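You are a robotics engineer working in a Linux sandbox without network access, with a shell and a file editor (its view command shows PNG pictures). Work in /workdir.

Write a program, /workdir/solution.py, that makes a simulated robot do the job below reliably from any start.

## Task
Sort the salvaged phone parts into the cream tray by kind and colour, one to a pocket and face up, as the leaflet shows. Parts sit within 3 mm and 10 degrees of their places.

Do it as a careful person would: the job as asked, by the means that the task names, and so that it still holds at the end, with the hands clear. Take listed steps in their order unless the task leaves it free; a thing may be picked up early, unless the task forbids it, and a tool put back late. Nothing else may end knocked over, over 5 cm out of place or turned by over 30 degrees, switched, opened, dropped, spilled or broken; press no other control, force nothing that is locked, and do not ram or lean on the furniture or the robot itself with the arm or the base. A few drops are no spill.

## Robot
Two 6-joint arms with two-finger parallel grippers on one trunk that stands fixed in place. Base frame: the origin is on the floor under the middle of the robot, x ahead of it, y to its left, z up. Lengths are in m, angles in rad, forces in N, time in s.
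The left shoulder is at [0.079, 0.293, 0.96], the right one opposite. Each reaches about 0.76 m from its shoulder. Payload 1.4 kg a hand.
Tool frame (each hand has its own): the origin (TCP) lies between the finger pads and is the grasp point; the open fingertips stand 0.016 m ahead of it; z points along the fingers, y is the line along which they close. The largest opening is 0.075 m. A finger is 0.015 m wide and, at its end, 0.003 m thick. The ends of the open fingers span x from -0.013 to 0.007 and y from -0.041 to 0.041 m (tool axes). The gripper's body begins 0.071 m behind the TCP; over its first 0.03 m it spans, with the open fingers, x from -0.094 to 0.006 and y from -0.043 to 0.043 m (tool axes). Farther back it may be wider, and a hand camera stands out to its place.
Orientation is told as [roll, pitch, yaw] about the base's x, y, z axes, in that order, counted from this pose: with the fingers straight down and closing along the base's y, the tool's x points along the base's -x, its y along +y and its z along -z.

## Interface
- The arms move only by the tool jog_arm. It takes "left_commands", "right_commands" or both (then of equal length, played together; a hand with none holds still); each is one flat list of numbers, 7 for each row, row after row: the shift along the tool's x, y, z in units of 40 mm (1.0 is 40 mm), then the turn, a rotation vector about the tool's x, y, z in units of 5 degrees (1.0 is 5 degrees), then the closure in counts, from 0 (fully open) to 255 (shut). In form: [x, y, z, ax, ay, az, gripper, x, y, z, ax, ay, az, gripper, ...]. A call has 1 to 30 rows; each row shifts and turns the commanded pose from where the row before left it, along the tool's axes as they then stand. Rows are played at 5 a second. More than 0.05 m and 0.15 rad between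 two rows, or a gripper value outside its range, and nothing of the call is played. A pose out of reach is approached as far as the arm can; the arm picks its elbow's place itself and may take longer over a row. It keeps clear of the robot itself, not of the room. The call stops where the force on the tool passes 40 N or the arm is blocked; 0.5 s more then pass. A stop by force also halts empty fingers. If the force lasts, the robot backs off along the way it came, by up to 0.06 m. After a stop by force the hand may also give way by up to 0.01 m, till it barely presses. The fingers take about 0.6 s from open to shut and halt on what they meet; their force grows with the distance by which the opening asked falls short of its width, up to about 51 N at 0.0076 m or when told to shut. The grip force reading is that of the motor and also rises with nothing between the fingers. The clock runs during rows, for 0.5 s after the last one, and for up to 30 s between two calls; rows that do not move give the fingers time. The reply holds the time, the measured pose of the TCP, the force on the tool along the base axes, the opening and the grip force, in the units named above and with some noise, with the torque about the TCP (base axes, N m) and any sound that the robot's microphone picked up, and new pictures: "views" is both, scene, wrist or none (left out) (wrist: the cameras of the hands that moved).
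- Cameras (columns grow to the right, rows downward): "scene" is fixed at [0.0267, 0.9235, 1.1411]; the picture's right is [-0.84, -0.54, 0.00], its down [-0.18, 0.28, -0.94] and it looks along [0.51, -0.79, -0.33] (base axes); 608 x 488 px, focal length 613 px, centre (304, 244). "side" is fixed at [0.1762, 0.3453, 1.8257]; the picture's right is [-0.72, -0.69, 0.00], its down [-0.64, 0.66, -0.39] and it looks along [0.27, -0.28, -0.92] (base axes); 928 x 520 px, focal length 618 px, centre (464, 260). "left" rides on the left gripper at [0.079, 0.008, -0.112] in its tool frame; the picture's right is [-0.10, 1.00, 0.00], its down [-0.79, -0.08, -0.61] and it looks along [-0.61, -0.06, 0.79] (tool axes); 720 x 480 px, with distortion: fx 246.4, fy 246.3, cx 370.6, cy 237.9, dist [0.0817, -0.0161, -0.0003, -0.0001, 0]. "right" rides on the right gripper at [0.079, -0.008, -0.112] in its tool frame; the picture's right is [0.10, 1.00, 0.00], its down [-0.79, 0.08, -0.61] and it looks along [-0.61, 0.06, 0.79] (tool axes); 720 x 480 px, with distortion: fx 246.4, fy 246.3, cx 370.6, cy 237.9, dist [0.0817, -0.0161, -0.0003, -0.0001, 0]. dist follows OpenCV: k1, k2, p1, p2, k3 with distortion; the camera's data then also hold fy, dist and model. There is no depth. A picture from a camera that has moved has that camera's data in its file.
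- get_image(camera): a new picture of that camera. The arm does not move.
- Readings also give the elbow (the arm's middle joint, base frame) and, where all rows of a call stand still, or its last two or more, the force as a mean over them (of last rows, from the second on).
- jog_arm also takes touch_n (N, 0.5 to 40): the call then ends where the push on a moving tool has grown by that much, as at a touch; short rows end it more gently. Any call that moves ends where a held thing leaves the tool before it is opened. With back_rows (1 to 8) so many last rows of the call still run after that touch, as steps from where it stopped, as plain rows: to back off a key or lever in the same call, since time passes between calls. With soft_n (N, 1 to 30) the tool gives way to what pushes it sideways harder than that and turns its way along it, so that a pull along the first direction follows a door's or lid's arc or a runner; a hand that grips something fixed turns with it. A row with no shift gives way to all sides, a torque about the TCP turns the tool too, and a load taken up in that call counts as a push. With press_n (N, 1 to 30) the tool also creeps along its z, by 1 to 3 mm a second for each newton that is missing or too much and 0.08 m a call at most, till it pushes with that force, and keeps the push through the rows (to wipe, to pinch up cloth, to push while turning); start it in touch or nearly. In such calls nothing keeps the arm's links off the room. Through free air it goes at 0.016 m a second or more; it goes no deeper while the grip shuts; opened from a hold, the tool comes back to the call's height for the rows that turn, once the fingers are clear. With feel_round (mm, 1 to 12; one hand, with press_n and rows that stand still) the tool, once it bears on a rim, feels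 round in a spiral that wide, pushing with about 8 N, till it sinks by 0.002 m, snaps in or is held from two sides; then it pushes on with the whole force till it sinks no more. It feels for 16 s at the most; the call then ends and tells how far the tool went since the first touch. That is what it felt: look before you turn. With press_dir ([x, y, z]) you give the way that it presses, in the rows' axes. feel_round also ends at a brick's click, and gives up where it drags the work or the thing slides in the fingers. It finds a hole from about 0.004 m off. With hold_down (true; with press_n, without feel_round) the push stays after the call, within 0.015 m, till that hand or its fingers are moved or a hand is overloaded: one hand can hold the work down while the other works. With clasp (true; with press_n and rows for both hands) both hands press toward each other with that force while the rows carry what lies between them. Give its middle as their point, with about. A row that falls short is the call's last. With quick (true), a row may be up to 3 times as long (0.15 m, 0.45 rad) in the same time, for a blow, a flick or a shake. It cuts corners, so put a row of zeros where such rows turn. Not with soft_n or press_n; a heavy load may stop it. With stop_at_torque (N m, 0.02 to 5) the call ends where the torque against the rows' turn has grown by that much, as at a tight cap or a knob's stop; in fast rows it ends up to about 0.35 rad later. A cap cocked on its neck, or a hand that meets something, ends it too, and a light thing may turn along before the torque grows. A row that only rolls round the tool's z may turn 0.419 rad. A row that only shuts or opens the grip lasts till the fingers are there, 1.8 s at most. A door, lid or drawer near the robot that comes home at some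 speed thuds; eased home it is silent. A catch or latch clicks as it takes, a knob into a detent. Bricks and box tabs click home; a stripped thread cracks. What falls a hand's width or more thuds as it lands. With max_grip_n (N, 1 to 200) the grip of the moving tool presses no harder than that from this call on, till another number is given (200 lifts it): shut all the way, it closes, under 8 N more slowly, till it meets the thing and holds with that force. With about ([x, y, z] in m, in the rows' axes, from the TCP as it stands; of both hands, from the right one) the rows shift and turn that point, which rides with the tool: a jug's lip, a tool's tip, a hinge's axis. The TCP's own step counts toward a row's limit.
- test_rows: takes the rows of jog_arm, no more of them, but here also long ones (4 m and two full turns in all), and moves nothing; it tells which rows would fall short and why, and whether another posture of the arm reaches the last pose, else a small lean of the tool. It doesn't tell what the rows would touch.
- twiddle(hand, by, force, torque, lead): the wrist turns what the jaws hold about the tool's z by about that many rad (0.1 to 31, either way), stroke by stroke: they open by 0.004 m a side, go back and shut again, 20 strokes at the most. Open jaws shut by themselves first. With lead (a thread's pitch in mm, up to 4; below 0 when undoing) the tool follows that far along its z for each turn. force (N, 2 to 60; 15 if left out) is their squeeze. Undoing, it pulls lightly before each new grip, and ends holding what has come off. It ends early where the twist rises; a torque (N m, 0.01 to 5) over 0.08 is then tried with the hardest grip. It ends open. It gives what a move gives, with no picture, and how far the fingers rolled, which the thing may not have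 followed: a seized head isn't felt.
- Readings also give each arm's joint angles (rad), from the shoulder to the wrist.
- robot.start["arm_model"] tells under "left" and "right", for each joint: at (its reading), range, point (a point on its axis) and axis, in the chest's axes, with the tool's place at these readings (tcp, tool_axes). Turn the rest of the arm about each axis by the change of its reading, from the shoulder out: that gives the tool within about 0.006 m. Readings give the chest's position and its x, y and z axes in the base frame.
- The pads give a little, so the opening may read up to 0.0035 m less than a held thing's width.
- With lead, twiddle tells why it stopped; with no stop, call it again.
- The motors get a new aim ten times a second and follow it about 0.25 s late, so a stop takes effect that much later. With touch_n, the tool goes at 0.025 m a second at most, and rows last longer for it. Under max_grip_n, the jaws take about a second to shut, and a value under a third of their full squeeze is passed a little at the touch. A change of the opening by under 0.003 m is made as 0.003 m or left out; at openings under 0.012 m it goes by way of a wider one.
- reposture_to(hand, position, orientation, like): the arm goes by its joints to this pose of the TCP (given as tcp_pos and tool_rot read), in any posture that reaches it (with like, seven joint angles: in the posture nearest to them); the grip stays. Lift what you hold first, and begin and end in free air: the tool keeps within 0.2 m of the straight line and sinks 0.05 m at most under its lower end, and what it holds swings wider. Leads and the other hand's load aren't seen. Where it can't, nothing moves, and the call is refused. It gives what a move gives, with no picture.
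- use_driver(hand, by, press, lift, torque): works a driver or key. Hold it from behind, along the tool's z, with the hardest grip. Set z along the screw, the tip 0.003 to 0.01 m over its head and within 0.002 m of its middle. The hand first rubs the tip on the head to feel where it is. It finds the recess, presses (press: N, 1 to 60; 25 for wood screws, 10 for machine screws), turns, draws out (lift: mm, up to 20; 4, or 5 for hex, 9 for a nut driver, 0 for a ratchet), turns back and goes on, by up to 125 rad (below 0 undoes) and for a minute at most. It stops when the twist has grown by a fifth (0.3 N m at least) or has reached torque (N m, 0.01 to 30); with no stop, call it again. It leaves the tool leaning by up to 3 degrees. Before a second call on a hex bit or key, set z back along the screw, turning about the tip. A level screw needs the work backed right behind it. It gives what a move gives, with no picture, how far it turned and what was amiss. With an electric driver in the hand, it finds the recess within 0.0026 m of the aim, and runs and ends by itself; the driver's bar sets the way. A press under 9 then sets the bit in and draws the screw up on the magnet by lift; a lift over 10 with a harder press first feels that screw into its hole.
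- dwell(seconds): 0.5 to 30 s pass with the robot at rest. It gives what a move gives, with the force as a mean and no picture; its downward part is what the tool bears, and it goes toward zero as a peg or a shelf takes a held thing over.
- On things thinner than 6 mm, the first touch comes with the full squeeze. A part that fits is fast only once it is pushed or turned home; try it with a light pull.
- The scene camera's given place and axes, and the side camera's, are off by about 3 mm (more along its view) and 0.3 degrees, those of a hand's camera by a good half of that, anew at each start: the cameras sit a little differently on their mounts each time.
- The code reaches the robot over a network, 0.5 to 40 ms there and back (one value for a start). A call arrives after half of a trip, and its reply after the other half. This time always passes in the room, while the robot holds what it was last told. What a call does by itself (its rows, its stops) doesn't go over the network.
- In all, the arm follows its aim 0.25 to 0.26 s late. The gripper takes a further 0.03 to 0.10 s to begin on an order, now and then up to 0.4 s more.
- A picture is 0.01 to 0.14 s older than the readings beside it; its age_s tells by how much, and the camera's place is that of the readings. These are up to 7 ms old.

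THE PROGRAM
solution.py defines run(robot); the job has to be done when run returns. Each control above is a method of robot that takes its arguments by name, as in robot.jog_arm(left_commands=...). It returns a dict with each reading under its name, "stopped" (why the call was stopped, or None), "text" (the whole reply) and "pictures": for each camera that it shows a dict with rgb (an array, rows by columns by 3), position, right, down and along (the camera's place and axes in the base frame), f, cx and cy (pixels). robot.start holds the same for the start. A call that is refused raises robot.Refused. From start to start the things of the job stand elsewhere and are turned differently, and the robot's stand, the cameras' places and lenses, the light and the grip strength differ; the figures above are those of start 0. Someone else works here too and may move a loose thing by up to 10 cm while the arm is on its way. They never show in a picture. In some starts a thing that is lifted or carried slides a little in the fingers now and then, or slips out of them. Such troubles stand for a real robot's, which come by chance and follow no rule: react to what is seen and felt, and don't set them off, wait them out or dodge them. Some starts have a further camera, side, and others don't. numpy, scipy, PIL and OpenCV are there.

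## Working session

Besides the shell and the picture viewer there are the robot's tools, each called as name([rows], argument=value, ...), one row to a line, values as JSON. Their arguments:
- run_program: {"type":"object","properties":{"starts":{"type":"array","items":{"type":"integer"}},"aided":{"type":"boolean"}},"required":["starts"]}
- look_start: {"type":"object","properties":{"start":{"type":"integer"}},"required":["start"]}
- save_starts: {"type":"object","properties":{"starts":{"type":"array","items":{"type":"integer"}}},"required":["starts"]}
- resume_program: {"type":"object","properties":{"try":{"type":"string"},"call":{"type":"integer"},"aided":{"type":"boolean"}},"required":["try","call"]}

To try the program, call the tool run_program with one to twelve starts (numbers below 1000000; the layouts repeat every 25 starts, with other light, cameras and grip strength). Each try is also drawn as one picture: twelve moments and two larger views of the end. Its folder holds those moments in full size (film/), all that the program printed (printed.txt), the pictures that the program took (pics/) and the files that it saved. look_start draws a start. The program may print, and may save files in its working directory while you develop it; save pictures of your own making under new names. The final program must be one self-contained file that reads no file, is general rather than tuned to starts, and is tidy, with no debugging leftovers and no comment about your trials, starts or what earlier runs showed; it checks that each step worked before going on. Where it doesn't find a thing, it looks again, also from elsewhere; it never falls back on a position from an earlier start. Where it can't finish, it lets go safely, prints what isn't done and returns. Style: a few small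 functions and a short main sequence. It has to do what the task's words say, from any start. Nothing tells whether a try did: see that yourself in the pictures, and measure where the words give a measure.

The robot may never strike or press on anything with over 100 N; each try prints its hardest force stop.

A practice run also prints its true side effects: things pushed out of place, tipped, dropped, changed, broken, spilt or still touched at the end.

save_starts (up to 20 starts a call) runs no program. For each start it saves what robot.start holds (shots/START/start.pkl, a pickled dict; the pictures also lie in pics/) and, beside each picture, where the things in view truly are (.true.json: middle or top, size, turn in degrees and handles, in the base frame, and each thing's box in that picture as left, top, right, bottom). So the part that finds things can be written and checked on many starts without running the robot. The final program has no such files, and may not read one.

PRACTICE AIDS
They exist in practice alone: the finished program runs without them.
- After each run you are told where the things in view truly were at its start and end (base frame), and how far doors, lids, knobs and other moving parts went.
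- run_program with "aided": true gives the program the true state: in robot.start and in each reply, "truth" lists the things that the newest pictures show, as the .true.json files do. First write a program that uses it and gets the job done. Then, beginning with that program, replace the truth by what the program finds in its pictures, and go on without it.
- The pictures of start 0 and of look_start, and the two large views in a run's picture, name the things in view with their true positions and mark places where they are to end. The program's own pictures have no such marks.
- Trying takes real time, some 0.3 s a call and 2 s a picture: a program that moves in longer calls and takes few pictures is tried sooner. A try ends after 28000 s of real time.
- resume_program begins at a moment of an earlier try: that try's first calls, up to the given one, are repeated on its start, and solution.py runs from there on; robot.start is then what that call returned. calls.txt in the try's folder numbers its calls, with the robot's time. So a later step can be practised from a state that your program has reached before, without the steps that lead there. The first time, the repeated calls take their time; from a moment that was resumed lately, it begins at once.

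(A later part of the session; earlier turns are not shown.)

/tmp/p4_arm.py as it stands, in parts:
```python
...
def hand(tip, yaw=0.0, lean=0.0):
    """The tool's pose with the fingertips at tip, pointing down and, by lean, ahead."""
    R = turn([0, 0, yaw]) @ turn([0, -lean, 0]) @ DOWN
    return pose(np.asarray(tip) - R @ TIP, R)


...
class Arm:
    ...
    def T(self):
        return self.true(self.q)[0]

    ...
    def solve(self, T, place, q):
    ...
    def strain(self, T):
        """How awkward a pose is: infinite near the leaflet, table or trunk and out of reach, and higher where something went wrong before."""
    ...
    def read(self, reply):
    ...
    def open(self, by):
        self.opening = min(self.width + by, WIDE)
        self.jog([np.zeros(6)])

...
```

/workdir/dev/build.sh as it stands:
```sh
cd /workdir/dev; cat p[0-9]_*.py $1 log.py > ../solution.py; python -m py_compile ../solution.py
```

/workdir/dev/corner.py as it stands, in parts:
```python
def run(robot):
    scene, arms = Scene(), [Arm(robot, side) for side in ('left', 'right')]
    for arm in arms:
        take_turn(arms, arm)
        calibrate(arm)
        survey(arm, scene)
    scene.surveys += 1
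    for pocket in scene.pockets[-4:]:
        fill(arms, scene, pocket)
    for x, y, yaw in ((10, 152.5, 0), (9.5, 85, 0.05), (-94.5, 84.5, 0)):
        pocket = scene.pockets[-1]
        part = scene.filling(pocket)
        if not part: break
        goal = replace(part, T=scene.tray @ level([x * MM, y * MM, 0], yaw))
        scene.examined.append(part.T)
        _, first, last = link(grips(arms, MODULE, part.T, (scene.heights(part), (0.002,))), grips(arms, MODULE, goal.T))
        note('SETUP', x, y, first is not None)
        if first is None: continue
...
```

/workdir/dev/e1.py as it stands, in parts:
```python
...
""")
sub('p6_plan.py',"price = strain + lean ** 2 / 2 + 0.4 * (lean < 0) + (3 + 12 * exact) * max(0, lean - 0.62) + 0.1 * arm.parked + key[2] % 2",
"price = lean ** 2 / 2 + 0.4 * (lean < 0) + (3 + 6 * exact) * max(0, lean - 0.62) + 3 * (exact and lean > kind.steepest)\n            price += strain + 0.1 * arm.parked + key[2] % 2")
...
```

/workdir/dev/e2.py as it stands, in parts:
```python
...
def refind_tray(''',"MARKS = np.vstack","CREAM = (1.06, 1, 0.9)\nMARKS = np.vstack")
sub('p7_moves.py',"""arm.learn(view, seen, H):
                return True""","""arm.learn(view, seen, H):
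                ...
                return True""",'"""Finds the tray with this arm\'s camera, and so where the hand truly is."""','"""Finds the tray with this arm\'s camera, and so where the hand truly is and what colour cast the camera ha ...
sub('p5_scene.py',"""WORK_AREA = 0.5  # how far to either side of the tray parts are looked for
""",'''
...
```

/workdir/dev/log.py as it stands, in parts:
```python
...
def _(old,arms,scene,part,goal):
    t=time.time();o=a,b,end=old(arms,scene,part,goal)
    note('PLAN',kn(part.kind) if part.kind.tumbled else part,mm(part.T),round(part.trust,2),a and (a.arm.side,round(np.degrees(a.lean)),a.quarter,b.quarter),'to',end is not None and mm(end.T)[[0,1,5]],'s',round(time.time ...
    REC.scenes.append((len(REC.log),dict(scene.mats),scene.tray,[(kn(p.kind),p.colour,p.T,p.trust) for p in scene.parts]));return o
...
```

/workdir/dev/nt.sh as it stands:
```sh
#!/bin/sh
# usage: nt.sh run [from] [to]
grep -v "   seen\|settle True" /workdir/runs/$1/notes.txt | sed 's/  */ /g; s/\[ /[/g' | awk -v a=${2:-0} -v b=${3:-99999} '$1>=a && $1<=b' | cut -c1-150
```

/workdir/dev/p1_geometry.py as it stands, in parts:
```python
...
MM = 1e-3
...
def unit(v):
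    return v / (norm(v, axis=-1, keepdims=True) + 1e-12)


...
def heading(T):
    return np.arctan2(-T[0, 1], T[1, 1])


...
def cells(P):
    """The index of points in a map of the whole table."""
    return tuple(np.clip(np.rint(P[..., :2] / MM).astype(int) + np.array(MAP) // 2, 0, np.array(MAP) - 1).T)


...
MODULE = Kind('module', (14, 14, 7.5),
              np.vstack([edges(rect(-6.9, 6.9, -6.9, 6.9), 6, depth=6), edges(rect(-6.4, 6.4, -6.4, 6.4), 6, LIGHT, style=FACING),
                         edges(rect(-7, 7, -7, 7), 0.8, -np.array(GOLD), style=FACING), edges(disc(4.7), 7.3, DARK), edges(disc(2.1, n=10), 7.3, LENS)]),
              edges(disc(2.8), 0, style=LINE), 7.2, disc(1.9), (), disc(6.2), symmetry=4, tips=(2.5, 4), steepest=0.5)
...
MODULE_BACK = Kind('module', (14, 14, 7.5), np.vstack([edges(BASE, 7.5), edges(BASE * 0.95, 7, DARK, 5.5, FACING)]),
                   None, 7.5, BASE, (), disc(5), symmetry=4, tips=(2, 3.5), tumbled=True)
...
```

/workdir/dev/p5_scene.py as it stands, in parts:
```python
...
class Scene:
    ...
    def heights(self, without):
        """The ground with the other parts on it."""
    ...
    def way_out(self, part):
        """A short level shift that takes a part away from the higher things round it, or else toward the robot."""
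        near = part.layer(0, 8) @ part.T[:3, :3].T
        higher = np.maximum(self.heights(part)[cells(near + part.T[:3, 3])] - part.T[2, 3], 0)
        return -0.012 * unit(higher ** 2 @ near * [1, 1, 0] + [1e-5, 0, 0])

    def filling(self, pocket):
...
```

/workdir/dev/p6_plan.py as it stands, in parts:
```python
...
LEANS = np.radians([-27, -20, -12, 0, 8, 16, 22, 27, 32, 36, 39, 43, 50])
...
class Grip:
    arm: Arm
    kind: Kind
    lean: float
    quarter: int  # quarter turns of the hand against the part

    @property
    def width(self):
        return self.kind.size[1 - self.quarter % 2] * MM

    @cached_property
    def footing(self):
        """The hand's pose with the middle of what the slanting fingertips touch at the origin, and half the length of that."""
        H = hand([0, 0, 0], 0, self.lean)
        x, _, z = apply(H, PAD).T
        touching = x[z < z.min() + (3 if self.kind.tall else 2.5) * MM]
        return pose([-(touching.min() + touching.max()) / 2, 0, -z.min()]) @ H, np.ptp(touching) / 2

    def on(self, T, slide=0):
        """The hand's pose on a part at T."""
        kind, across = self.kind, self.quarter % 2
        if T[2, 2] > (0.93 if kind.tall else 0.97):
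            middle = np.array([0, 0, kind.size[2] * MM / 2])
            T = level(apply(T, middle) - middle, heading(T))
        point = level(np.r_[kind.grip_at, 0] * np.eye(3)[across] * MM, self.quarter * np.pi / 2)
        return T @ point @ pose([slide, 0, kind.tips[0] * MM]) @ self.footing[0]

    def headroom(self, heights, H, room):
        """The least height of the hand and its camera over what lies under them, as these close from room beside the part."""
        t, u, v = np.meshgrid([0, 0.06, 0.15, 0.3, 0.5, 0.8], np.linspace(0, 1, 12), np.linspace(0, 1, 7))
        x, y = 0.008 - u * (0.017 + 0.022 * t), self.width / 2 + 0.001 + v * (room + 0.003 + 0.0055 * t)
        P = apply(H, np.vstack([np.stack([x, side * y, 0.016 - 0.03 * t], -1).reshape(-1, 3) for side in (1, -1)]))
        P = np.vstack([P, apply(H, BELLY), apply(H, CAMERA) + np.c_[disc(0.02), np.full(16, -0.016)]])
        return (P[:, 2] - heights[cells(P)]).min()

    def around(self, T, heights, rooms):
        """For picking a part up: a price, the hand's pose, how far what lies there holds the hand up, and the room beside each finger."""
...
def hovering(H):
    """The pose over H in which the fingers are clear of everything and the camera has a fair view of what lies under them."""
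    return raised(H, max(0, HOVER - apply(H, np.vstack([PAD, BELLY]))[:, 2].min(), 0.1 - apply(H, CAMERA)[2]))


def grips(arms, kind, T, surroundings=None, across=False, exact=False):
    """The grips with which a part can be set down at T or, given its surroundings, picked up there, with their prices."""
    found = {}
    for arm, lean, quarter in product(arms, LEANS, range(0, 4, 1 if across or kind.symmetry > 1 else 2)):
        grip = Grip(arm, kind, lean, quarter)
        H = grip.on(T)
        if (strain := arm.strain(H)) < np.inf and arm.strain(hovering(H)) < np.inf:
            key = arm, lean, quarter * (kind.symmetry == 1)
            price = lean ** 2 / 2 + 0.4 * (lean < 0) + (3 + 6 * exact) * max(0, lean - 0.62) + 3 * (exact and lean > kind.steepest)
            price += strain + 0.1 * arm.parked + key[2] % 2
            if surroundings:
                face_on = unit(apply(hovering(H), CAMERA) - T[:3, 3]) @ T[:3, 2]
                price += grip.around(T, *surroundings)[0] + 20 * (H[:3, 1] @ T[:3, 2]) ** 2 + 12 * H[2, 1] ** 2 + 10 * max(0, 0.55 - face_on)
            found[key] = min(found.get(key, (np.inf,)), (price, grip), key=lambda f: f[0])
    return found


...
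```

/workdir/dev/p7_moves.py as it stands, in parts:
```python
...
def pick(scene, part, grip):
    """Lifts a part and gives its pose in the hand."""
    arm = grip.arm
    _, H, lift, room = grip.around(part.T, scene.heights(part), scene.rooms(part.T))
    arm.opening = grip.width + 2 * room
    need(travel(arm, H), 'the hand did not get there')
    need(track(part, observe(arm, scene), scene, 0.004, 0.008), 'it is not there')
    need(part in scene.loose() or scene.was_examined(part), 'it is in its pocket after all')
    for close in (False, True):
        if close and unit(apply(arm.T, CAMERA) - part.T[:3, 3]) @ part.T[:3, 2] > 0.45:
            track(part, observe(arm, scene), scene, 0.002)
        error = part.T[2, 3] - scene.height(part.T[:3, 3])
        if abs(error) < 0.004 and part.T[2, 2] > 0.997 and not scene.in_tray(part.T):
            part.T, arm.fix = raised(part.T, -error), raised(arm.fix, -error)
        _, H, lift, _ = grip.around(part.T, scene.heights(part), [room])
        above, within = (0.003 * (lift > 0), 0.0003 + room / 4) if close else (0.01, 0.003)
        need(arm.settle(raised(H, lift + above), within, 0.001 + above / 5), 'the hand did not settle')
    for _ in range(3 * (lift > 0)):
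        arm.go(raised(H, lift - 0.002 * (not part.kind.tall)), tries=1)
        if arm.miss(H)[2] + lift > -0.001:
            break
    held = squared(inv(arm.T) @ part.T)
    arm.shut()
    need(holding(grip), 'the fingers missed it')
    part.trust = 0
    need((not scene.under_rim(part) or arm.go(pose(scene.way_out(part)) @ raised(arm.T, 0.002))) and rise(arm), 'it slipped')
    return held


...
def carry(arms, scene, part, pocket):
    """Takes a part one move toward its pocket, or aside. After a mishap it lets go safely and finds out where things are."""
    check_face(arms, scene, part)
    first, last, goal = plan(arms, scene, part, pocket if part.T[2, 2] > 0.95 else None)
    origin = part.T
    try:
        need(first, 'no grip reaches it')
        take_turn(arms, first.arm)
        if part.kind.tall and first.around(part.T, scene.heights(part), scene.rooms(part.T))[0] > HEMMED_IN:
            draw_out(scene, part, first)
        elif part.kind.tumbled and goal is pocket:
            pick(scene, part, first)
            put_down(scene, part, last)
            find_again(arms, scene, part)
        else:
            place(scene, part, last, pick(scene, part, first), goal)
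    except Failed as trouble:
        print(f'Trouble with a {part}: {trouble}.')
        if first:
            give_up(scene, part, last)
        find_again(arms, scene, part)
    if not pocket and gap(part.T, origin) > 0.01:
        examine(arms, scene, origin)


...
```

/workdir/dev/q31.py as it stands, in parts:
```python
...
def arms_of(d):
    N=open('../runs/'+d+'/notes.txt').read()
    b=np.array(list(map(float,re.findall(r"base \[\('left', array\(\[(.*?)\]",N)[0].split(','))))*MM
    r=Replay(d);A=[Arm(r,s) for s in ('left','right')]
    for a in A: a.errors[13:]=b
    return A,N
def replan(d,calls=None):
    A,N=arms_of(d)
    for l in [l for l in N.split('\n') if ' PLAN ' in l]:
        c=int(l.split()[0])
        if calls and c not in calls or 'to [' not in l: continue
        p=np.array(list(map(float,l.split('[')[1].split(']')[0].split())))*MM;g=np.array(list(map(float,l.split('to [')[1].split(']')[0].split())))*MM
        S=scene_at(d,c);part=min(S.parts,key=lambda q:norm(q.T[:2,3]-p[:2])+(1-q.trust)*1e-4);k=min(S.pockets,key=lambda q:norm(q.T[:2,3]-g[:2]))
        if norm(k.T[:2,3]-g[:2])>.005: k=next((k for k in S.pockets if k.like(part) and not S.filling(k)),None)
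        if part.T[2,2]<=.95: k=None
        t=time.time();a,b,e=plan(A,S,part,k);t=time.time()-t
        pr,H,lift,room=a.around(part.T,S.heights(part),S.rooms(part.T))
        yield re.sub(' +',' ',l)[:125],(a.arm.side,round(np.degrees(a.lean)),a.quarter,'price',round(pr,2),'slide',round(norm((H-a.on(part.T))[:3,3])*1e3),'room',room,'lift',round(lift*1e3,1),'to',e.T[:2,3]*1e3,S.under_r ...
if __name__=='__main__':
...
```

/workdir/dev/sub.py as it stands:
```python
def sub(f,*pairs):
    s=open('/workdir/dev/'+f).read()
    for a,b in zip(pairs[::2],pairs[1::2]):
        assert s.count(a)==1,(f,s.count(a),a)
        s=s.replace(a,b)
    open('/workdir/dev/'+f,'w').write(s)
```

```bash
cd /workdir/dev; for s in 124 149; do echo == $s; ./nt.sh 039_start$s | grep "DRAW\|SETUP\|FAILED\|LIES\|PLAN\|shut\|STOPPED\|TRAY" | head -120; done
```

```text
== 124
51 PLAN module [159. 87.8 -7. -2.7 -9.8 892. ] 0.56 ('left', 50, 3, 3) to [-155. -10. 785.4] s 0.7
52 DRAW [159. 87.8 -7. ] [-12. 0. -0.]
55 shut 0.0 tip [162.4 90.4 76. ]
58 DRAW go [1.6 1.1 1.7] [162.2 88.8 -0.1] [-12.2, 2.9, 3.7]
59 DRAW go [4.2 0.4 2.2] [158.7 88.2 0.3] [7.5, -1.1, -1.0]
60 DRAW go [2.7 0.8 2.5] [151.2 88.6 0.7] [13.3, -2.5, -3.8]
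61 DRAW go [0.9 0.5 2.2] [143.5 88.3 0.3] [8.8, -1.4, -3.3]
64 DRAWN [-15.1 5.2 0.2 -7.7 2.5 19. ]
64 PLAN module [143.9 93. -6.8 -8.6 -4. 911.1] 0.51 ('left', 50, 3, 3) to [-155. -10. 785.4] s 0.7
72 shut 0.0 tip [140.7 88.2 -2.3]
72 FAILED the fingers missed it
73 shut 0.0 tip [140.9 88.4 -2. ]
79 PLAN module [134.7 90.5 -6.9 -0.8 1.8 799.5] 0.38 ('left', 50, 3, 3) to [-155. -10. 785.4] s 0.7
79 DRAW [134.7 90.5 -6.9] [12. 0.1 -0. ]
82 shut 0.0 tip [131.5 90.5 68.4]
85 DRAW go [-1.6 -2.1 0.3] [131.7 87.8 -1.7] [-5.3, 1.3, 2.6]
86 DRAW go [0.4 -0.9 -0.1] [139.8 89.1 -2. ] [-7.1, 1.1, 1.9]
87 DRAW go [0.8 -1.1 0.3] [146.2 88.9 -1.7] [-1.7, 0.9, 0.2]
90 DRAWN [1.6 0.1 0.1 -5.3 -2.6 24.7]
90 PLAN module [136.3 90.5 -6.9 -6.9 1.4 824.3] 0.47 ('left', 50, 3, 3) to [-155. -10. 785.4] s 0.7
90 DRAW [136.3 90.5 -6.9] [-12. -0. -0.]
93 shut 0.0 tip [136.7 93.9 71. ]
97 DRAW go [-0.3 1. 1. ] [138.8 91. -0.9] [0.2, 0.1, 1.4]
98 DRAW go [1. -1.4 1. ] [134.1 88.6 -1. ] [6.8, -0.6, -2.3]
99 DRAW go [1.6 -0.2 1.8] [128.6 89.8 -0.2] [1.3, -1.3, -2.2]
100 DRAW go [3.9 0.3 4.3] [125. 90.3 2.3] [7.9, -0.6, -2.7]
103 FAILED it is not where it was drawn
152 PLAN green board [99.5 368.2 3. 9.8 13. -2907.6] 0.42 ('left', 32, 2, 2) to [-155. 165. 2356.2] s 1.2
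160 shut 43.2 tip [99.3 368.7 -0.8]
170 LIES green board [0.5 -0.6 -0.5 7.6 4.9 76.7] False
176 PLAN module [74.2 387.2 -4. 0.1 -4.6 272.9] 0.67 ('left', 27, 0, 0) to [-17.4 135.5 0. ] s 0.5
176 DRAW [74.2 387.2 -4. ] [0.4 12. -0. ]
179 shut 0.0 tip [70. 388.9 28.8]
182 DRAW go [1.6 0.5 3.9] [77.3 384.8 5. ] [-4.1, 0.1, 2.1]
183 DRAW go [1.4 -5.5 3.5] [77.3 384.7 4.5] [-7.1, -2.1, 3.2]
184 DRAW go [4.6 -3.3 4.5] [80.7 392.9 5.6] [-3.5, -1.7, 1.8]
185 DRAW go [-1.9 1.3 -4.1] [74.5 403.6 -3. ] [-5.6, -1.3, -0.2]
188 DRAWN [3.5 -0.4 0.2 7.9 -5.6 29.7]
188 PLAN module [77.7 386.7 -3.8 7.3 -11.3 302.7] 0.58 ('left', 27, 0, 0) to [-17.4 135.5 0. ] s 0.6
188 DRAW [77.7 386.7 -3.8] [0.2 12. -0. ]
191 shut 0.0 tip [74.9 387.3 28.6]
194 DRAW go [1.8 1.4 3.9] [78. 385.9 5. ] [7.4, 1.3, 2.5]
195 DRAW go [1.6 -4.5 3.4] [77.8 386. 4.4] [-4.2, -1.9, 5.6]
196 DRAW go [3.3 -4.5 4.5] [79.6 392. 5.5] [-2.6, -0.8, 2.6]
197 DRAW go [0.6 -0.1 2.4] [77. 402.4 3.4] [-3.3, -2.5, 2.1]
200 DRAWN [0.5 -0.2 -0. -2.6 0.1 -21.9]
200 PLAN module [78.2 386.6 -3.9 4.6 -10.9 280.8] 0.61 ('left', 27, 0, 0) to [-17.4 135.5 0. ] s 0.7
200 DRAW [78.2 386.6 -3.9] [-0.2 12. -0. ]
204 shut 0.0 tip [72.8 385.1 25.8]
206 DRAW go [-1.2 0.3 3.6] [74. 385.1 4.6] [1.4, 0.3, 3.7]
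207 DRAW go [-0.6 -5. 3.6] [74.5 385.8 4.6] [-8.7, -2.6, 3.3]
208 DRAW go [2.6 -1.8 4.1] [77.6 395. 5.2] [-4.7, -1.6, 2.0]
209 DRAW go [-1.8 1.6 -1.5] [73.1 404.4 -0.5] [-4.8, -1.3, 0.4]
212 DRAWN [-0.2 1. -0. -2. 7.9 -5.3]
212 PLAN module [77.9 387.6 -3.9 3.7 -2.9 275.5] 0.59 ('left', 27, 0, 0) to [-17.4 135.5 0. ] s 0.5
212 DRAW [77.9 387.6 -3.9] [0.5 12. -0. ]
215 shut 0.0 tip [72.3 390.4 25.2]
219 DRAW go [0.2 0.8 3.3] [75.6 386.1 4.4] [-0.1, 0.4, 4.0]
220 DRAW go [0.6 -5.2 3.4] [76.2 386.1 4.5] [3.2, -0.1, 5.3]
221 DRAW go [0.5 -9.9 3.6] [76.4 387.4 4.7] [-4.8, -2.8, 4.2]
222 DRAW go [2.9 -1.7 3. ] [79. 401.6 4.1] [-5.7, -2.7, 3.5]
225 DRAWN [0.1 0.9 0.9 -2.3 -1.7 -60.4]
225 PLAN module [78.1 388.5 -3. 1.1 -4.3 215.1] 0.55 ('left', 27, 0, 0) to [-17.4 135.5 0. ] s 0.6
225 DRAW [78.1 388.5 -3. ] [0.3 12. -0. ]
228 shut 0.4 tip [73.8 392. 25.8]
233 DRAW go [-1.2 1.7 3.6] [76.2 388. 4.6] [-7.4, -2.4, 3.6]
234 DRAW go [-1. -3.4 3.6] [76.6 389. 4.6] [-6.8, -3.0, 3.0]
235 DRAW go [4.3 -1.9 5.3] [82. 396.4 6.4] [-2.0, -1.1, 2.3]
236 DRAW go [1.7 1.2 -0.6] [79.6 405.5 0.4] [-4.3, -2.1, 2.4]
239 DRAWN [0.5 0.9 -1. 6.8 5.2 -27.2]
239 PLAN module [78.6 389.4 -4. 8.3 0.1 187.9] 0.49 ('left', 27, 0, 0) to [-17.4 97.3 0. ] s 0.5
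239 DRAW [78.6 389.4 -4. ] [1.1 12. -0. ]
243 shut 0.0 tip [76.5 388.3 29. ]
245 DRAW go [-0.5 1.3 3.1] [76.6 387.8 4.1] [-0.3, 0.9, 6.0]
246 DRAW go [-0.8 -4.4 3.5] [76.8 388.1 4.5] [-6.2, -2.3, 3.9]
247 DRAW go [0.7 -3.6 4.3] [78.8 394.8 5.4] [-4.0, -0.3, 3.0]
248 DRAW go [2. 0.4 -1.2] [80.7 404.8 -0.1] [1.0, 0.0, 0.8]
251 DRAWN [1. -0.4 -0. -8.5 -9.9 5.1]
251 PLAN module [79.6 389. -4. -1. -8.9 193. ] 0.53 ('left', 27, 0, 0) to [-17.4 97.3 0. ] s 0.5
251 DRAW [79.6 389. -4. ] [0.8 12. -0. ]
254 shut 0.0 tip [74.8 390.9 25.4]
257 DRAW go [3.8 2.3 3.5] [81.6 389.5 4.7] [-4.1, -0.5, 2.6]
258 DRAW go [4.6 -3.4 4. ] [82.8 389.8 5.1] [-5.3, -2.6, 3.1]
259 DRAW go [4.2 -3.8 0.5] [82.8 395.4 1.6] [-4.9, -1.2, 2.1]
260 DRAW go [2. 1.1 -1.4] [81. 406.3 -0.3] [-4.9, -1.3, 1.8]
263 DRAWN [-1.2 1.3 0.1 -0.8 -2.5 -4.6]
263 PLAN module [78.4 390.3 -3.9 -2.1 -11.3 188.4] 0.57 ('left', 27, 0, 0) to [-17.4 97.3 0. ] s 0.5
276 shut 13.2 tip [82.1 390.9 -3.3]
287 LIES module [0.3 0.3 -0.1 -8.8 -4.6 -44.2] seated
287 PLAN module [15.9 423.8 -3.8 -149.1 -129.2 1165.7] 0.61 ('left', 22, 3, 0) to [-68.5 135.5 0. ] s 0.8
294 shut 13.4 tip [13.3 425. -3.1]
310 LIES module [-0.5 -0.4 0.2 -9.7 0.1 1558.8] seated
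310 PLAN module [-36.6 -381.3 0.4 -442.1 268.4 1069.2] 0.66 ('right', 16, 0, 0) to [-155. -220. 0.] s 1.1
320 shut 13.4 tip [-39. -384.5 3.6]
335 LIES module [-4. 0.7 0.1 3.3 -6. 133. ] False
335 PLAN module [-159. -219.3 -6.9 3.3 -6. 133. ] 0.6 ('right', 16, 0, 0) to [-155. -10. 785.4] s 1.0
342 shut 13.2 tip [-161.1 -219.9 -2.5]
352 LIES module [0.9 1.7 0.3 0. -7.2 -25.4] False
352 PLAN module [-154.1 -8.3 -6.7 -2.8 -6.9 760. ] 0.62 ('left', 16, 3, 0) to [-68.5 97.3 0. ] s 0.5
360 shut 13.2 tip [-157.3 -5.8 -4.5]
371 LIES module [0.2 -0.1 0.2 -3.3 -0.1 1548.5] seated
371 SETUP 10 152.5 True
378 shut 13.2 tip [-71.2 98.1 3.1]
394 LIES module [-0.8 -0.1 -0. -10.3 -6.6 1580.9] seated
394 PLAN module [9.2 152.4 -0. -10.3 -6.6 1580.9] 0.55 ('left', 0, 0, 3) to [-68.5 97.3 0. ] s 0.4
394 DRAW [9.2 152.4 -0. ] [-9.3 -7.5 -0. ]
397 shut 0.0 tip [7.4 140.4 29.2]
399 DRAW go [-1. -1.3 3.6] [9.6 144.2 8.7] [0.2, 0.2, 5.1]
400 DRAW go [4.5 3.3 4.5] [10.4 145. 9.7] [8.6, 0.8, 0.1]
401 DRAW go [4.3 -0.6 4.4] [5.6 137.4 9.6] [0.0, -0.5, 0.6]
402 DRAW go [5.3 -0.1 4.6] [1.9 134.1 9.8] [1.3, 0.5, 0.8]
405 DRAWN [-7.3 -8.7 0.3 4.9 12.3 29.7]
405 PLAN module [1.9 143.7 0.3 3.3 -1. 1610.7] 0.64 ('left', 22, 3, 0) to [-68.5 97.3 0. ] s 0.4
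413 shut 13.2 tip [0.1 143.8 1.2]
427 LIES module [0.1 -0.6 -0.1 -6.8 -2.3 1551.3] seated
427 SETUP 9.5 85 True
439 shut 13.2 tip [-70.1 96.6 2.9]
454 LIES module [-4.3 -2.9 4.7 -96. 94.6 1475.5] NOT SEATED
454 PLAN module [5.2 82.1 4.7 -94.2 97.6 1525.4] 0.55 ('left', 27, 2, 0) to [-68.5 97.3 0. ] s 0.4
461 shut 0.0 tip [9.3 85.5 9.3]
== 149
51 PLAN module [159.2 87.8 -7. -2.9 -11.3 879.8] 0.51 ('left', 50, 3, 3) to [-155. -10. 785.4] s 0.7
52 DRAW [159.2 87.8 -7. ] [-12. -0. -0.]
55 shut 0.8 tip [163. 88.4 73.6]
59 DRAW go [2.5 -0.4 3.6] [162.9 87.5 1.8] [7.7, -1.6, -2.4]
60 DRAW go [3.3 0.7 2.5] [157.7 88.6 0.7] [7.9, -1.3, -2.6]
61 DRAW go [2.5 -1.9 3. ] [150.9 86. 1.2] [4.2, -0.9, -1.3]
62 DRAW go [2.5 -0.7 3. ] [144.9 87.2 1.2] [7.3, -0.9, -1.3]
65 DRAWN [-7.6 2.6 0.2 -9.6 6.4 -8.5]
65 PLAN module [151.6 90.3 -6.8 -9.1 -1.1 871.3] 0.51 ('left', 50, 3, 3) to [-155. -10. 785.4] s 0.6
73 shut 13.0 tip [151.5 90.6 -2.4]
79 STOPPED stopped in row 2 (left hand): the held thing left the tool; the commanded pose is now the measured one
79 FAILED it slipped
80 shut 0.0 tip [-155.8 -10.5 3.5]
88 PLAN module [-160.2 -11.7 -6.9 -6.6 -3.8 737.8] 0.77 ('left', 16, 3, 0) to [-17.4 135.5 0. ] s 0.4
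97 shut 13.5 tip [-162.8 -8.7 -5.2]
109 LIES module [-0.2 0.4 0.1 -8.9 -12.3 1605.7] seated
109 PLAN green board [99. 367.5 3.1 16.4 -14. -2929.1] 0.43 ('left', 32, 2, 2) to [-155. 165. 2356.2] s 1.2
117 shut 43.0 tip [100.4 368.3 1.4]
127 LIES green board [-1.2 -0.3 0.1 -4.4 1.8 -0.1] False
133 PLAN module [74.3 385.7 -4. 0.7 -5.1 287.7] 0.59 ('left', 27, 0, 0) to [-17.4 97.3 0. ] s 0.5
133 DRAW [74.3 385.7 -4. ] [-0.5 12. -0. ]
136 shut 0.0 tip [72.5 388.3 30.1]
139 DRAW go [-0.2 0.4 2.7] [73. 385.1 3.5] [0.5, 0.9, 3.3]
140 DRAW go [0.5 -5.5 2.9] [73.4 385.2 3.8] [-6.4, -1.9, 3.2]
141 DRAW go [3.6 -1.1 3.2] [76.3 395.5 4. ] [5.7, 0.7, -0.1]
142 DRAW go [0.1 0.9 0.3] [72.6 403.5 1.2] [-4.4, -2.0, 0.8]
145 DRAWN [1.4 0.8 -0. 3.4 -6.3 -9.4]
145 PLAN module [75.7 386.5 -4. 3.1 -11.8 278.3] 0.58 ('left', 27, 0, 0) to [-17.4 97.3 0. ] s 0.6
145 DRAW [75.7 386.5 -4. ] [-0.1 12. -0. ]
148 shut 0.0 tip [72.7 389.8 29.2]
150 DRAW go [-2.1 0.3 2.5] [72. 385.3 3.6] [0.4, 1.2, 3.8]
151 DRAW go [-1.3 -5.7 2.7] [72.7 385.3 3.8] [-6.6, -1.7, 3.6]
152 DRAW go [0.4 -7.2 2.9] [74.4 389.8 4. ] [-8.2, -3.3, 2.8]
153 DRAW go [2.1 0.4 1.4] [76. 403.3 2.5] [-0.4, 0.0, 0.8]
156 DRAWN [1.7 1.9 -0. 3.7 2.6 -22. ]
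156 PLAN module [77.4 388.4 -4. 7.1 -9.7 256.3] 0.54 ('left', 27, 0, 0) to [-17.4 97.3 0. ] s 0.5
156 DRAW [77.4 388.4 -4. ] [0.9 12. -0. ]
159 shut 0.0 tip [73.2 390.7 29.1]
163 DRAW go [-0.2 2.1 3. ] [74.4 388.1 4.1] [5.0, 0.6, 1.6]
164 DRAW go [0.2 -3.1 2.8] [75.2 388.9 3.9] [-6.6, -2.2, 3.3]
165 DRAW go [2.1 -4.2 2.8] [77.6 393.9 3.8] [-8.2, -2.4, 3.1]
166 DRAW go [-1.5 2.8 -1.8] [74.4 406.8 -0.8] [-1.4, -0.2, 2.4]
169 DRAWN [0.5 1.3 0. -3.7 2.2 39.1]
169 PLAN module [77.9 389.7 -4. 3.9 -6.9 295.4] 0.59 ('left', 27, 0, 0) to [-17.4 97.3 0. ] s 0.5
178 shut 13.2 tip [80.3 390.4 2. ]
189 LIES module [0.3 -0.8 -0. -12.5 -7.8 -48.2] seated
189 PLAN module [15.7 422.8 -4.4 -200.8 -134.6 1148.5] 0.75 ('left', 22, 3, 0) to [-68.5 135.5 0. ] s 0.6
200 shut 13.5 tip [12.9 423.9 -2.5]
212 LIES module [0.3 0.3 0. -5. -3.7 1532.2] seated
212 PLAN module [-37.3 -381.4 0.7 -458.9 302.7 1010. ] 0.76 ('right', 16, 0, 0) to [-155. -220. 0.] s 0.7
224 shut 13.5 tip [-43.9 -381.9 -0.6]
234 LIES module [-2.2 0.1 -0. -0.5 -5. 12.9] False
234 PLAN module [-157.2 -219.9 -7. -0.5 -5. 12.9] 0.65 ('right', 16, 0, 0) to [-155. -10. 785.4] s 0.9
241 shut 13.2 tip [-161. -221. -7.]
251 LIES module [1.2 0.7 0.2 -2.3 -5. -5. ] False
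251 PLAN module [-153.8 -9.3 -6.8 -4.1 -3.8 780.4] 0.68 ('left', 16, 3, 0) to [-68.5 97.3 0. ] s 0.5
259 shut 13.2 tip [-155. -8.5 -3. ]
269 LIES module [1. 0.8 0.4 -4.1 3.3 1582.6] seated
269 SETUP 10 152.5 True
277 shut 13.2 tip [-70.8 99. 3. ]
291 LIES module [1.3 4.5 -0.6 -88.7 30.2 1477.6] NOT SEATED
291 PLAN module [11.3 157. -0.6 -88.7 30.2 1477.6] 0.55 ('left', 0, 0, 3) to [-68.5 97.3 0. ] s 0.5
291 DRAW [11.3 157. -0.6] [-6.1 -10.3 -0. ]
294 shut 0.0 tip [11.7 148.2 30.2]
298 DRAW go [0.3 -0.1 4.2] [11.6 150.8 9.4] [3.9, -1.2, 0.7]
299 DRAW go [3.6 4.5 4.7] [11.9 150.2 9.9] [7.7, -0.1, 0.5]
300 DRAW go [4. 0.7 4.7] [9.2 141.2 9.9] [6.3, -0.4, 0.1]
301 DRAW go [5.5 3.6 3.5] [7.7 138.9 8.8] [-6.5, 3.5, 4.3]
304 DRAWN [-4.1 -8.7 1. 79. 38.4 111.5]
304 PLAN module [7.2 148.2 0.4 2.1 -2. 1590.1] 0.59 ('left', 22, 3, 0) to [-68.5 97.3 0. ] s 0.5
312 shut 13.5 tip [5. 148.3 2.5]
325 LIES module [0. 0.4 -0. -3.9 -7.7 1591. ] seated
325 SETUP 9.5 85 True
333 shut 15.2 tip [-71.8 99.5 2.1]
344 LIES module [-2.5 1.6 0.1 -1.4 -4.5 1513.4] NOT SEATED
344 PLAN module [7. 86.6 0.1 -1.5 -4.5 1563.4] 0.51 ('left', 22, 3, 0) to [-68.5 97.3 0. ] s 0.5
344 DRAW [7. 86.6 0.1] [-7.4 9.4 -0. ]
347 shut 0.0 tip [2.9 86.1 28.1]
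349 DRAW go [1.1 -0.7 3.1] [7. 84.3 8.2] [-9.8, 5.0, 2.6]
350 DRAW go [3.8 -4.8 3.8] [5.9 84.9 8.9] [5.9, -3.9, -0.8]
351 DRAW go [2.6 -2.2 3.5] [1. 92.2 8.6] [1.0, -1.7, 1.1]
352 DRAW go [2.9 -2.4 3.6] [-2.4 96.8 8.7] [4.4, -2.4, -0.5]
355 DRAWN [-4.7 6.7 0. -6.4 -3.7 -8.3]
355 PLAN module [2.3 93.4 0.1 -9.5 -2.4 1555.1] 0.52 ('left', 22, 3, 0) to [-68.5 97.3 0. ] s 0.5
363 shut 13.5 tip [0.6 93.5 1.5]
375 LIES module [-0.1 0.2 0.1 -7.3 -6.6 1566.3] seated
375 SETUP -94.5 84.5 True
386 shut 13.5 tip [-72.1 96.7 3.7]
397 LIES module [-1.8 0.3 0.1 1.2 -8.8 1648.4] seated
397 PLAN module [-96.3 84.8 0.1 1.2 -8.8 1648.4] 0.43 ('left', 8, 3, 0) to [-68.5 97.3 0. ] s 0.8
397 DRAW [-96.3 84.8 0.1] [9.2 7.7 -0. ]
400 shut 0.0 tip [-104.1 83. 29. ]
406 DRAW go [-0.7 0.2 5.6] [-102.6 83.9 7.5] [-1.3, 0.1, 5.1]
407 DRAW go [-2.4 -3.1 5.9] [-99.7 84.4 7.8] [-6.0, 2.3, 5.2]
408 DRAW go [0.2 -3.4 6.1] [-92.5 87.9 8. ] [1.2, -1.3, 4.4]
409 DRAW go [-3.3 -5.9 5.7] [-91.3 89.2 7.6] [-7.4, 0.7, 4.8]
412 DRAWN [10.6 3.1 0.1 -2.2 -0.9 -82.1]
412 PLAN module [-85.7 87.9 0.2 -1.6 -7.6 1566.4] 0.63 ('left', 8, 2, 0) to [-68.5 97.3 0. ] s 0.6
420 shut 13.5 tip [-85.4 95.6 3.6]
431 LIES module [-0.2 0.3 0.2 8.8 -0.6 -3130. ] seated
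```

```bash
cd /workdir/dev; cat > q40.py <<'E'
from q31 import *
A,N=arms_of('037_start124');a=A[0];print(a.limits.T*1.0)
np.set_printoptions(precision=2)
for p in ((74,386),(130,300)):
  print(p)
  for yaw in range(-105,121,15):
    row=[]
    for lean in LEANS:
        H=hand([p[0]*MM,p[1]*MM,-.002],np.radians(yaw),lean)
        dx, dy = (H[:3, 3] - a.base - a.points[0])[:2];az=np.arctan2(dy,dx);roll=(heading(H)-az+np.pi)%(2*np.pi)-np.pi
        q=a.solve(H,a.true,np.array([-az*a.sign,.8,1.4,.5,1.57,roll*a.sign]))
        row.append('  -  ' if q is None else '%.2f%s'%(q[2],'*' if a.strain(H)<np.inf and a.strain(hovering(H))<np.inf else ' '))
    print('%4d'%yaw,*row)
E
python q40.py
```

```text
[[-2.6 -1.5  0.  -1.5  0.  -2.1]
 [ 3.   2.1  3.1  1.5  3.1  2.1]]
(74, 386)
-105 0.89* 0.83* 0.71*   -     -     -     -     -     -     -     -     -     -  
 -90   -     -     -     -     -     -     -     -     -     -     -     -     -  
 -75   -     -     -     -     -     -     -     -     -     -     -     -     -  
 -60   -     -     -     -     -     -     -     -   0.53  0.62  0.67  0.72  0.78*
 -45   -     -     -     -     -     -   0.53  0.76* 0.91* 1.01* 1.07* 1.14* 1.25*
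 -30   -     -     -     -     -     -   0.73* 0.95* 1.11* 1.22* 1.29* 1.38* 1.51*
 -15   -     -     -     -     -     -   0.83* 1.06* 1.23* 1.35* 1.43* 1.52* 1.66*
   0   -     -     -     -     -     -   0.88* 1.11* 1.29* 1.41* 1.49* 1.59* 1.74*
  15   -     -     -     -     -     -   0.89* 1.12* 1.30* 1.42* 1.50* 1.60* 1.75*
  30   -     -     -     -     -     -   0.85* 1.08* 1.26* 1.38* 1.46* 1.55* 1.70*
  45   -     -     -     -     -     -   0.77* 0.99* 1.16* 1.28* 1.35* 1.44* 1.57*
  60   -     -     -     -     -     -   0.62  0.84* 1.00* 1.10* 1.16* 1.24* 1.36*
  75   -     -     -     -     -     -     -   0.56  0.71* 0.80* 0.85* 0.91* 0.99*
  90   -     -     -     -     -     -     -     -     -     -     -     -     -  
 105   -     -     -     -     -     -     -     -     -     -     -     -     -  
 120 0.67* 0.62  0.51    -     -     -     -     -     -     -     -     -     -  
(130, 300)
-105   -     -     -     -     -     -     -     -     -     -     -     -     -  
 -90   -     -     -     -     -     -     -     -     -     -     -     -     -  
 -75   -     -     -     -     -     -     -     -     -     -     -     -     -  
 -60   -     -     -     -     -     -     -     -     -     -     -     -   0.40 
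 -45   -     -     -     -     -     -     -     -     -   0.53  0.70  0.85* 1.05*
 -30   -     -     -     -     -     -     -     -   0.63  0.86* 0.98* 1.11* 1.29*
 -15   -     -     -     -     -     -     -     -   0.80* 0.99* 1.11* 1.24* 1.42*
   0   -     -     -     -     -     -     -   0.41  0.85* 1.04* 1.15* 1.28* 1.46*
  15   -     -     -     -     -     -     -     -   0.81* 1.01* 1.12* 1.25* 1.43*
  30   -     -     -     -     -     -     -     -   0.67  0.89* 1.01* 1.14* 1.32*
  45   -     -     -     -     -     -     -     -     -   0.61  0.76* 0.91* 1.10*
  60   -     -     -     -     -     -     -     -     -     -     -     -   0.61 
  75   -     -     -     -     -     -     -     -     -     -     -     -     -  
  90   -     -     -     -     -     -     -     -     -     -     -     -     -  
 105   -     -     -     -     -     -     -     -     -     -     -     -     -  
 120   -     -     -     -     -     -     -     -     -     -     -     -     -  
```

```bash
cd /workdir/dev; python - <<'E'
from sub import sub
sub('p5_scene.py','''away from the higher things round it, or else toward the robot."""''','''away from the higher things round it, if there are any."""''',
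"        higher = np.maximum(self.heights(part)[cells(near + part.T[:3, 3])] - part.T[2, 3], 0)\n        return -0.012 * unit(higher ** 2 @ near * [1, 1, 0] + [1e-5, 0, 0])\n",
"        higher = np.maximum(self.heights(part)[cells(near + part.T[:3, 3])] - part.T[2, 3] - 0.002, 0)\n        return -0.012 * unit(higher @ near * [1, 1, 0])\n")
sub('p7_moves.py',"if part.kind.tall and first.around(","if part.kind.tall and scene.way_out(part).any() and first.around(",
"    arm.opening = grip.width + 2 * room\n","    arm.opening = grip.span + 2 * room\n")
sub('p6_plan.py',"""    quarter: int  # quarter turns of the hand against the part
""","""    quarter: int  # quarter turns of the hand against the part
    skew: float = 0  # a further turn, which the part takes up as the fingers close
""","""    @cached_property
    def footing""","""    @property
    def span(self):
        return self.width * (np.cos(self.skew) + abs(np.sin(self.skew)))

    @cached_property
    def footing""","self.quarter * np.pi / 2)","self.quarter * np.pi / 2 + self.skew)","self.width / 2 + 0.001 + v","self.span / 2 + 0.001 + v",
"""    found = {}
    for arm, lean, quarter in product(arms, LEANS, range(0, 4, 1 if across or kind.symmetry > 1 else 2)):
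        grip = Grip(arm, kind, lean, quarter)
""","""    found, skews = {}, (0, -0.5, 0.5) if surroundings and kind in (MODULE, MODULE_BACK) else (0,)
    for arm, lean, quarter, skew in product(arms, LEANS, range(0, 4, 1 if across or kind.symmetry > 1 else 2), skews):
        grip = Grip(arm, kind, lean, quarter, skew)
""","price += strain + 0.1 * arm.parked + key[2] % 2","price += strain + 0.1 * arm.parked + key[2] % 2 + 5 * abs(skew)")
sub('log.py',"a.quarter,b.quarter)","a.quarter,b.quarter,a.skew)")
sub('q31.py',"a.quarter,'price'","a.quarter,a.skew,'price'")
E
for d in ../runs/037*; do d=$(basename $d); python - $d <<'E'
import sys
from q31 import *
d=sys.argv[1];N=open('../runs/'+d+'/notes.txt').read()
C=[int(l.split()[0]) for l in N.split('\n') if ' PLAN module' in l]
for l,o in replan(d,C):
    if o[3] or o[5]>1.2: print(d,l,'\n     ->',*o)
E
done
```

```text
037_start104 639 PLAN module [ 234.6 -281.5 -7. -1.4 3.9 735.4] 0.65 None to [-70.5 98.9 -1.4] s 1.0 
     -> right 43 0 -0.5 price 0.0 slide 0 room 0.005 lift 0.0 to [-155.  -10.] False 1.4
037_start104 644 PLAN module [ 232. -279.3 -7.2 8.5 8.3 726.3] 0.51 ('right', 50, 0, 1) to [-155. -10. 0.] s 1.1 
     -> right 43 0 -0.5 price 0.0 slide 0 room 0.005 lift 0.0 to [-155.  -10.] False 1.4
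037_start124 608 PLAN module [159.1 87.8 -7. -5.1 -8.5 874.7] 0.48 ('left', 50, 3, 3) to [-155. -10. 785.4] s 1.3 
     -> left 50 3 0.5 price 0.13 slide 0 room 0.005 lift 1.3 to [-155.  -10.] False 0.7
037_start124 649 PLAN module [ 73.9 385.4 -4. 0.8 -5.3 301. ] 0.61 ('left', 27, 0, 0) to [-18.1 96.8 2.4] s 0.7 
     -> left -27 3 -0.5 price 0.38 slide 3 room 0.005 lift 0.8 to [-18.1  96.8] False 1.0
037_start124 666 PLAN module [ 73. 387.2 -4.2 -1.9 -3.2 261.7] 0.6 ('left', 22, 0, 0) to [-18.1 96.8 2.4] s 0.6 
     -> left 27 3 0.5 price 0.88 slide 3 room 0.003 lift 1.6 to [-18.1  96.8] False 1.0
037_start124 682 PLAN module [ 73.5 386.6 -4.1 -6.1 -8.9 269.5] 0.53 ('left', 27, 0, 0) to [-18.1 96.8 2.4] s 1.0 
     -> left -20 3 -0.5 price 0.3 slide 3 room 0.005 lift 0.0 to [-18.1  96.8] False 1.0
037_start124 700 PLAN module [ 76.5 385.9 -3.8 -4.9 -4.1 125.1] 0.62 ('left', 27, 0, 0) to [-18.1 96.8 2.4] s 0.5 
     -> left 36 1 -0.5 price 0.12 slide 0 room 0.005 lift 1.2 to [-155.  -10.] False 1.4
037_start124 716 PLAN module [ 76.4 386.4 -4.5 -7.5 -5. -76.1] 0.6 ('left', 27, 0, 0) to [-18.1 96.8 2.4] s 0.6 
     -> left 27 1 -0.5 price 0.75 slide 3 room 0.003 lift 1.5 to [-18.1  96.8] False 1.0
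037_start124 734 PLAN module [ 76.5 389. -4. -10.4 2.8 1519.8] 0.56 ('left', 22, 3, 0) to [-18.1 96.8 2.4] s 0.5 
     -> left 27 0 -0.5 price 0.3 slide 3 room 0.005 lift 0.0 to [-18.1  96.8] False 1.0
```

```bash
cd /workdir/dev; python - <<'E'
from sub import sub
sub('corner.py',"((10, 152.5, 0), (9.5, 85, 0.05), (-94.5, 84.5, 0))","((10, 152.5, 0),)")
E
sh build.sh corner.py
```

```text
(no output)
```

run_program(starts=[124,149,174,104])

```text
start 124: the program ran to its end; ended at 484 s after 300 calls; force stops 0; side effects: none; picture: runs/040_start124/film.png
truly, at the start (base frame, m): charge port board middle [0.576, -0.383, 0.732], turned 81.0 degrees; charge port board middle [0.641, -0.381, 0.732], turned -104.0 degrees; charge port board middle [0.565, 0.374, 0.732], turned 102.0 degrees; charge port board middle [0.628, 0.376, 0.732], turned 103.0 degrees; charge port board middle [0.573, 0.282, 0.732], turned -82.0 degrees; charge port board middle [0.442, 0.369, 0.732], turned -94.0 degrees; dual sim holder middle [0.509, -0.293, 0.731], turned -89.0 degrees; dual sim holder middle [0.576, -0.291, 0.731], turned 93.0 degrees; dual sim holder middle [0.514, -0.387, 0.731], turned 90.0 degrees; dual sim holder middle [0.384, 0.368, 0.731], turned -109.0 degrees; dual sim holder middle [0.639, -0.288, 0.731], turned -98.0 degrees; dual sim holder middle [0.629, 0.284, 0.731], turned 77.0 degrees; camera bezel middle [0.391, -0.299, 0.731], turned -106.0 degrees; camera module middle [0.602, 0.394, 0.727], turned 106.0 degrees; camera bezel middle [0.391, -0.391, 0.731], turned -75.0 degrees; camera module middle [0.492, -0.369, 0.73], turned 154.0 degrees
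truly, at the end (base frame, m): charge port board middle [0.576, -0.383, 0.732], turned 81.0 degrees; charge port board middle [0.641, -0.381, 0.732], turned -104.0 degrees; charge port board middle [0.565, 0.374, 0.732], turned 102.0 degrees; charge port board middle [0.375, 0.173, 0.722], turned 47.0 degrees; charge port board middle [0.573, 0.282, 0.732], turned -82.0 degrees; charge port board middle [0.442, 0.369, 0.732], turned -94.0 degrees; dual sim holder middle [0.509, -0.293, 0.731], turned -89.0 degrees; dual sim holder middle [0.576, -0.291, 0.731], turned 93.0 degrees; dual sim holder middle [0.514, -0.387, 0.731], turned 90.0 degrees; dual sim holder middle [0.384, 0.367, 0.731], turned -109.0 degrees; dual sim holder middle [0.639, -0.288, 0.731], turned -98.0 degrees; dual sim holder middle [0.629, 0.284, 0.731], turned 77.0 degrees; camera bezel middle [0.391, -0.299, 0.731], turned -106.0 degrees; camera module middle [0.511, 0.106, 0.731], turned 0.0 degrees; camera bezel middle [0.391, -0.391, 0.731], turned -75.0 degrees; camera module middle [0.46, 0.107, 0.731], turned -179.0 degrees
Trouble with a module: the fingers missed it.

start 149: the program ran to its end; ended at 482 s after 292 calls; force stops 0; side effects: none; picture: runs/040_start149/film.png
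truly, at the start (base frame, m): charge port board middle [0.576, -0.383, 0.732], turned 81.0 degrees; charge port board middle [0.641, -0.381, 0.732], turned -104.0 degrees; charge port board middle [0.565, 0.374, 0.732], turned 102.0 degrees; charge port board middle [0.628, 0.376, 0.732], turned 103.0 degrees; charge port board middle [0.573, 0.282, 0.732], turned -82.0 degrees; charge port board middle [0.442, 0.369, 0.732], turned -94.0 degrees; dual sim holder middle [0.509, -0.293, 0.731], turned -89.0 degrees; dual sim holder middle [0.576, -0.291, 0.731], turned 93.0 degrees; dual sim holder middle [0.514, -0.387, 0.731], turned 90.0 degrees; dual sim holder middle [0.384, 0.368, 0.731], turned -109.0 degrees; dual sim holder middle [0.639, -0.288, 0.731], turned -98.0 degrees; dual sim holder middle [0.629, 0.284, 0.731], turned 77.0 degrees; camera bezel middle [0.391, -0.299, 0.731], turned -106.0 degrees; camera module middle [0.602, 0.394, 0.727], turned 106.0 degrees; camera bezel middle [0.391, -0.391, 0.731], turned -75.0 degrees; camera module middle [0.492, -0.369, 0.73], turned 154.0 degrees
truly, at the end (base frame, m): charge port board middle [0.576, -0.383, 0.732], turned 81.0 degrees; charge port board middle [0.641, -0.381, 0.732], turned -104.0 degrees; charge port board middle [0.565, 0.374, 0.732], turned 102.0 degrees; charge port board middle [0.375, 0.174, 0.722], turned 47.0 degrees; charge port board middle [0.573, 0.282, 0.732], turned -82.0 degrees; charge port board middle [0.442, 0.369, 0.732], turned -94.0 degrees; dual sim holder middle [0.509, -0.293, 0.731], turned -89.0 degrees; dual sim holder middle [0.576, -0.291, 0.731], turned 93.0 degrees; dual sim holder middle [0.514, -0.387, 0.731], turned 90.0 degrees; dual sim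 holder middle [0.384, 0.368, 0.731], turned -109.0 degrees; dual sim holder middle [0.639, -0.288, 0.731], turned -98.0 degrees; dual sim holder middle [0.629, 0.284, 0.731], turned 77.0 degrees; camera bezel middle [0.391, -0.299, 0.731], turned -106.0 degrees; camera module middle [0.509, 0.107, 0.733], turned -177.0 degrees; camera bezel middle [0.391, -0.391, 0.731], turned -75.0 degrees; camera module middle [0.461, 0.107, 0.731], turned 92.0 degrees
Trouble with a module: the fingers missed it.
Trouble with a module: it is in its pocket after all.
Trouble with a module: the fingers missed it.

start 174: the program ran to its end; ended at 443 s after 273 calls; force stops 0; side effects: none; picture: runs/040_start174/film.png
truly, at the start (base frame, m): charge port board middle [0.576, -0.383, 0.732], turned 81.0 degrees; charge port board middle [0.641, -0.381, 0.732], turned -104.0 degrees; charge port board middle [0.565, 0.374, 0.732], turned 102.0 degrees; charge port board middle [0.628, 0.376, 0.732], turned 103.0 degrees; charge port board middle [0.573, 0.282, 0.732], turned -82.0 degrees; charge port board middle [0.442, 0.369, 0.732], turned -94.0 degrees; dual sim holder middle [0.509, -0.293, 0.731], turned -89.0 degrees; dual sim holder middle [0.576, -0.291, 0.731], turned 93.0 degrees; dual sim holder middle [0.514, -0.387, 0.731], turned 90.0 degrees; dual sim holder middle [0.384, 0.368, 0.731], turned -109.0 degrees; dual sim holder middle [0.639, -0.288, 0.731], turned -98.0 degrees; dual sim holder middle [0.629, 0.284, 0.731], turned 77.0 degrees; camera bezel middle [0.391, -0.299, 0.731], turned -106.0 degrees; camera module middle [0.602, 0.394, 0.727], turned 106.0 degrees; camera bezel middle [0.391, -0.391, 0.731], turned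 -75.0 degrees; camera module middle [0.492, -0.369, 0.73], turned 154.0 degrees
truly, at the end (base frame, m): charge port board middle [0.576, -0.383, 0.732], turned 81.0 degrees; charge port board middle [0.641, -0.381, 0.732], turned -104.0 degrees; charge port board middle [0.565, 0.374, 0.732], turned 102.0 degrees; charge port board middle [0.376, 0.173, 0.722], turned 46.0 degrees; charge port board middle [0.572, 0.282, 0.732], turned -82.0 degrees; charge port board middle [0.442, 0.369, 0.732], turned -94.0 degrees; dual sim holder middle [0.509, -0.293, 0.731], turned -89.0 degrees; dual sim holder middle [0.576, -0.291, 0.731], turned 93.0 degrees; dual sim holder middle [0.515, -0.384, 0.731], turned 93.0 degrees; dual sim holder middle [0.384, 0.367, 0.731], turned -109.0 degrees; dual sim holder middle [0.639, -0.288, 0.731], turned -98.0 degrees; dual sim holder middle [0.628, 0.284, 0.731], turned 77.0 degrees; camera bezel middle [0.391, -0.299, 0.731], turned -106.0 degrees; camera module middle [0.511, 0.107, 0.731], turned 179.0 degrees; camera bezel middle [0.391, -0.391, 0.731], turned -75.0 degrees; camera module middle [0.461, 0.107, 0.731], turned -179.0 degrees

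start 104: the program ran to its end; ended at 515 s after 365 calls; force stops 0; side effects: none; picture: runs/040_start104/film.png
truly, at the start (base frame, m): charge port board middle [0.492, -0.302, 0.732], turned 78.0 degrees; charge port board middle [0.557, -0.303, 0.732], turned -107.0 degrees; charge port board middle [0.545, 0.417, 0.732], turned 102.0 degrees; charge port board middle [0.608, 0.419, 0.732], turned 103.0 degrees; charge port board middle [0.553, 0.326, 0.732], turned -82.0 degrees; charge port board middle [0.422, 0.412, 0.732], turned -94.0 degrees; dual sim holder middle [0.43, -0.21, 0.731], turned -92.0 degrees; dual sim holder middle [0.497, -0.21, 0.731], turned 91.0 degrees; dual sim holder middle [0.43, -0.303, 0.731], turned 87.0 degrees; dual sim holder middle [0.364, 0.41, 0.731], turned -109.0 degrees; dual sim holder middle [0.56, -0.21, 0.731], turned -101.0 degrees; dual sim holder middle [0.609, 0.327, 0.731], turned 77.0 degrees; camera bezel middle [0.312, -0.21, 0.731], turned -108.0 degrees; camera module middle [0.259, 0.433, 0.724], turned 19.0 degrees; camera bezel middle [0.307, -0.301, 0.731], turned -78.0 degrees; camera module middle [0.715, -0.222, 0.724], turned 130.0 degrees
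truly, at the end (base frame, m): charge port board middle [0.492, -0.302, 0.732], turned 78.0 degrees; charge port board middle [0.557, -0.303, 0.732], turned -107.0 degrees; charge port board middle [0.544, 0.42, 0.732], turned 102.0 degrees; charge port board middle [0.606, 0.421, 0.732], turned 102.0 degrees; charge port board middle [0.55, 0.328, 0.732], turned -83.0 degrees; charge port board middle [0.421, 0.416, 0.732], turned -95.0 degrees; dual sim holder middle [0.43, -0.21, 0.731], turned -92.0 degrees; dual sim holder middle [0.497, -0.21, 0.731], turned 91.0 degrees; dual sim holder middle [0.43, -0.303, 0.731], turned 87.0 degrees; dual sim holder middle [0.362, 0.415, 0.731], turned -110.0 degrees; dual sim holder middle [0.56, -0.21, 0.731], turned -101.0 degrees; dual sim holder middle [0.606, 0.329, 0.731], turned 76.0 degrees; camera bezel middle [0.312, -0.21, 0.731], turned -108.0 degrees; camera module middle [0.303, 0.234, 0.731], turned -107.0 degrees; camera bezel middle [0.307, -0.301, 0.731], turned -78.0 degrees; camera module middle [0.292, 0.198, 0.731], turned -107.0 degrees
Trouble with a module: the hand did not settle.
Trouble with a module: the fingers missed it.
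```

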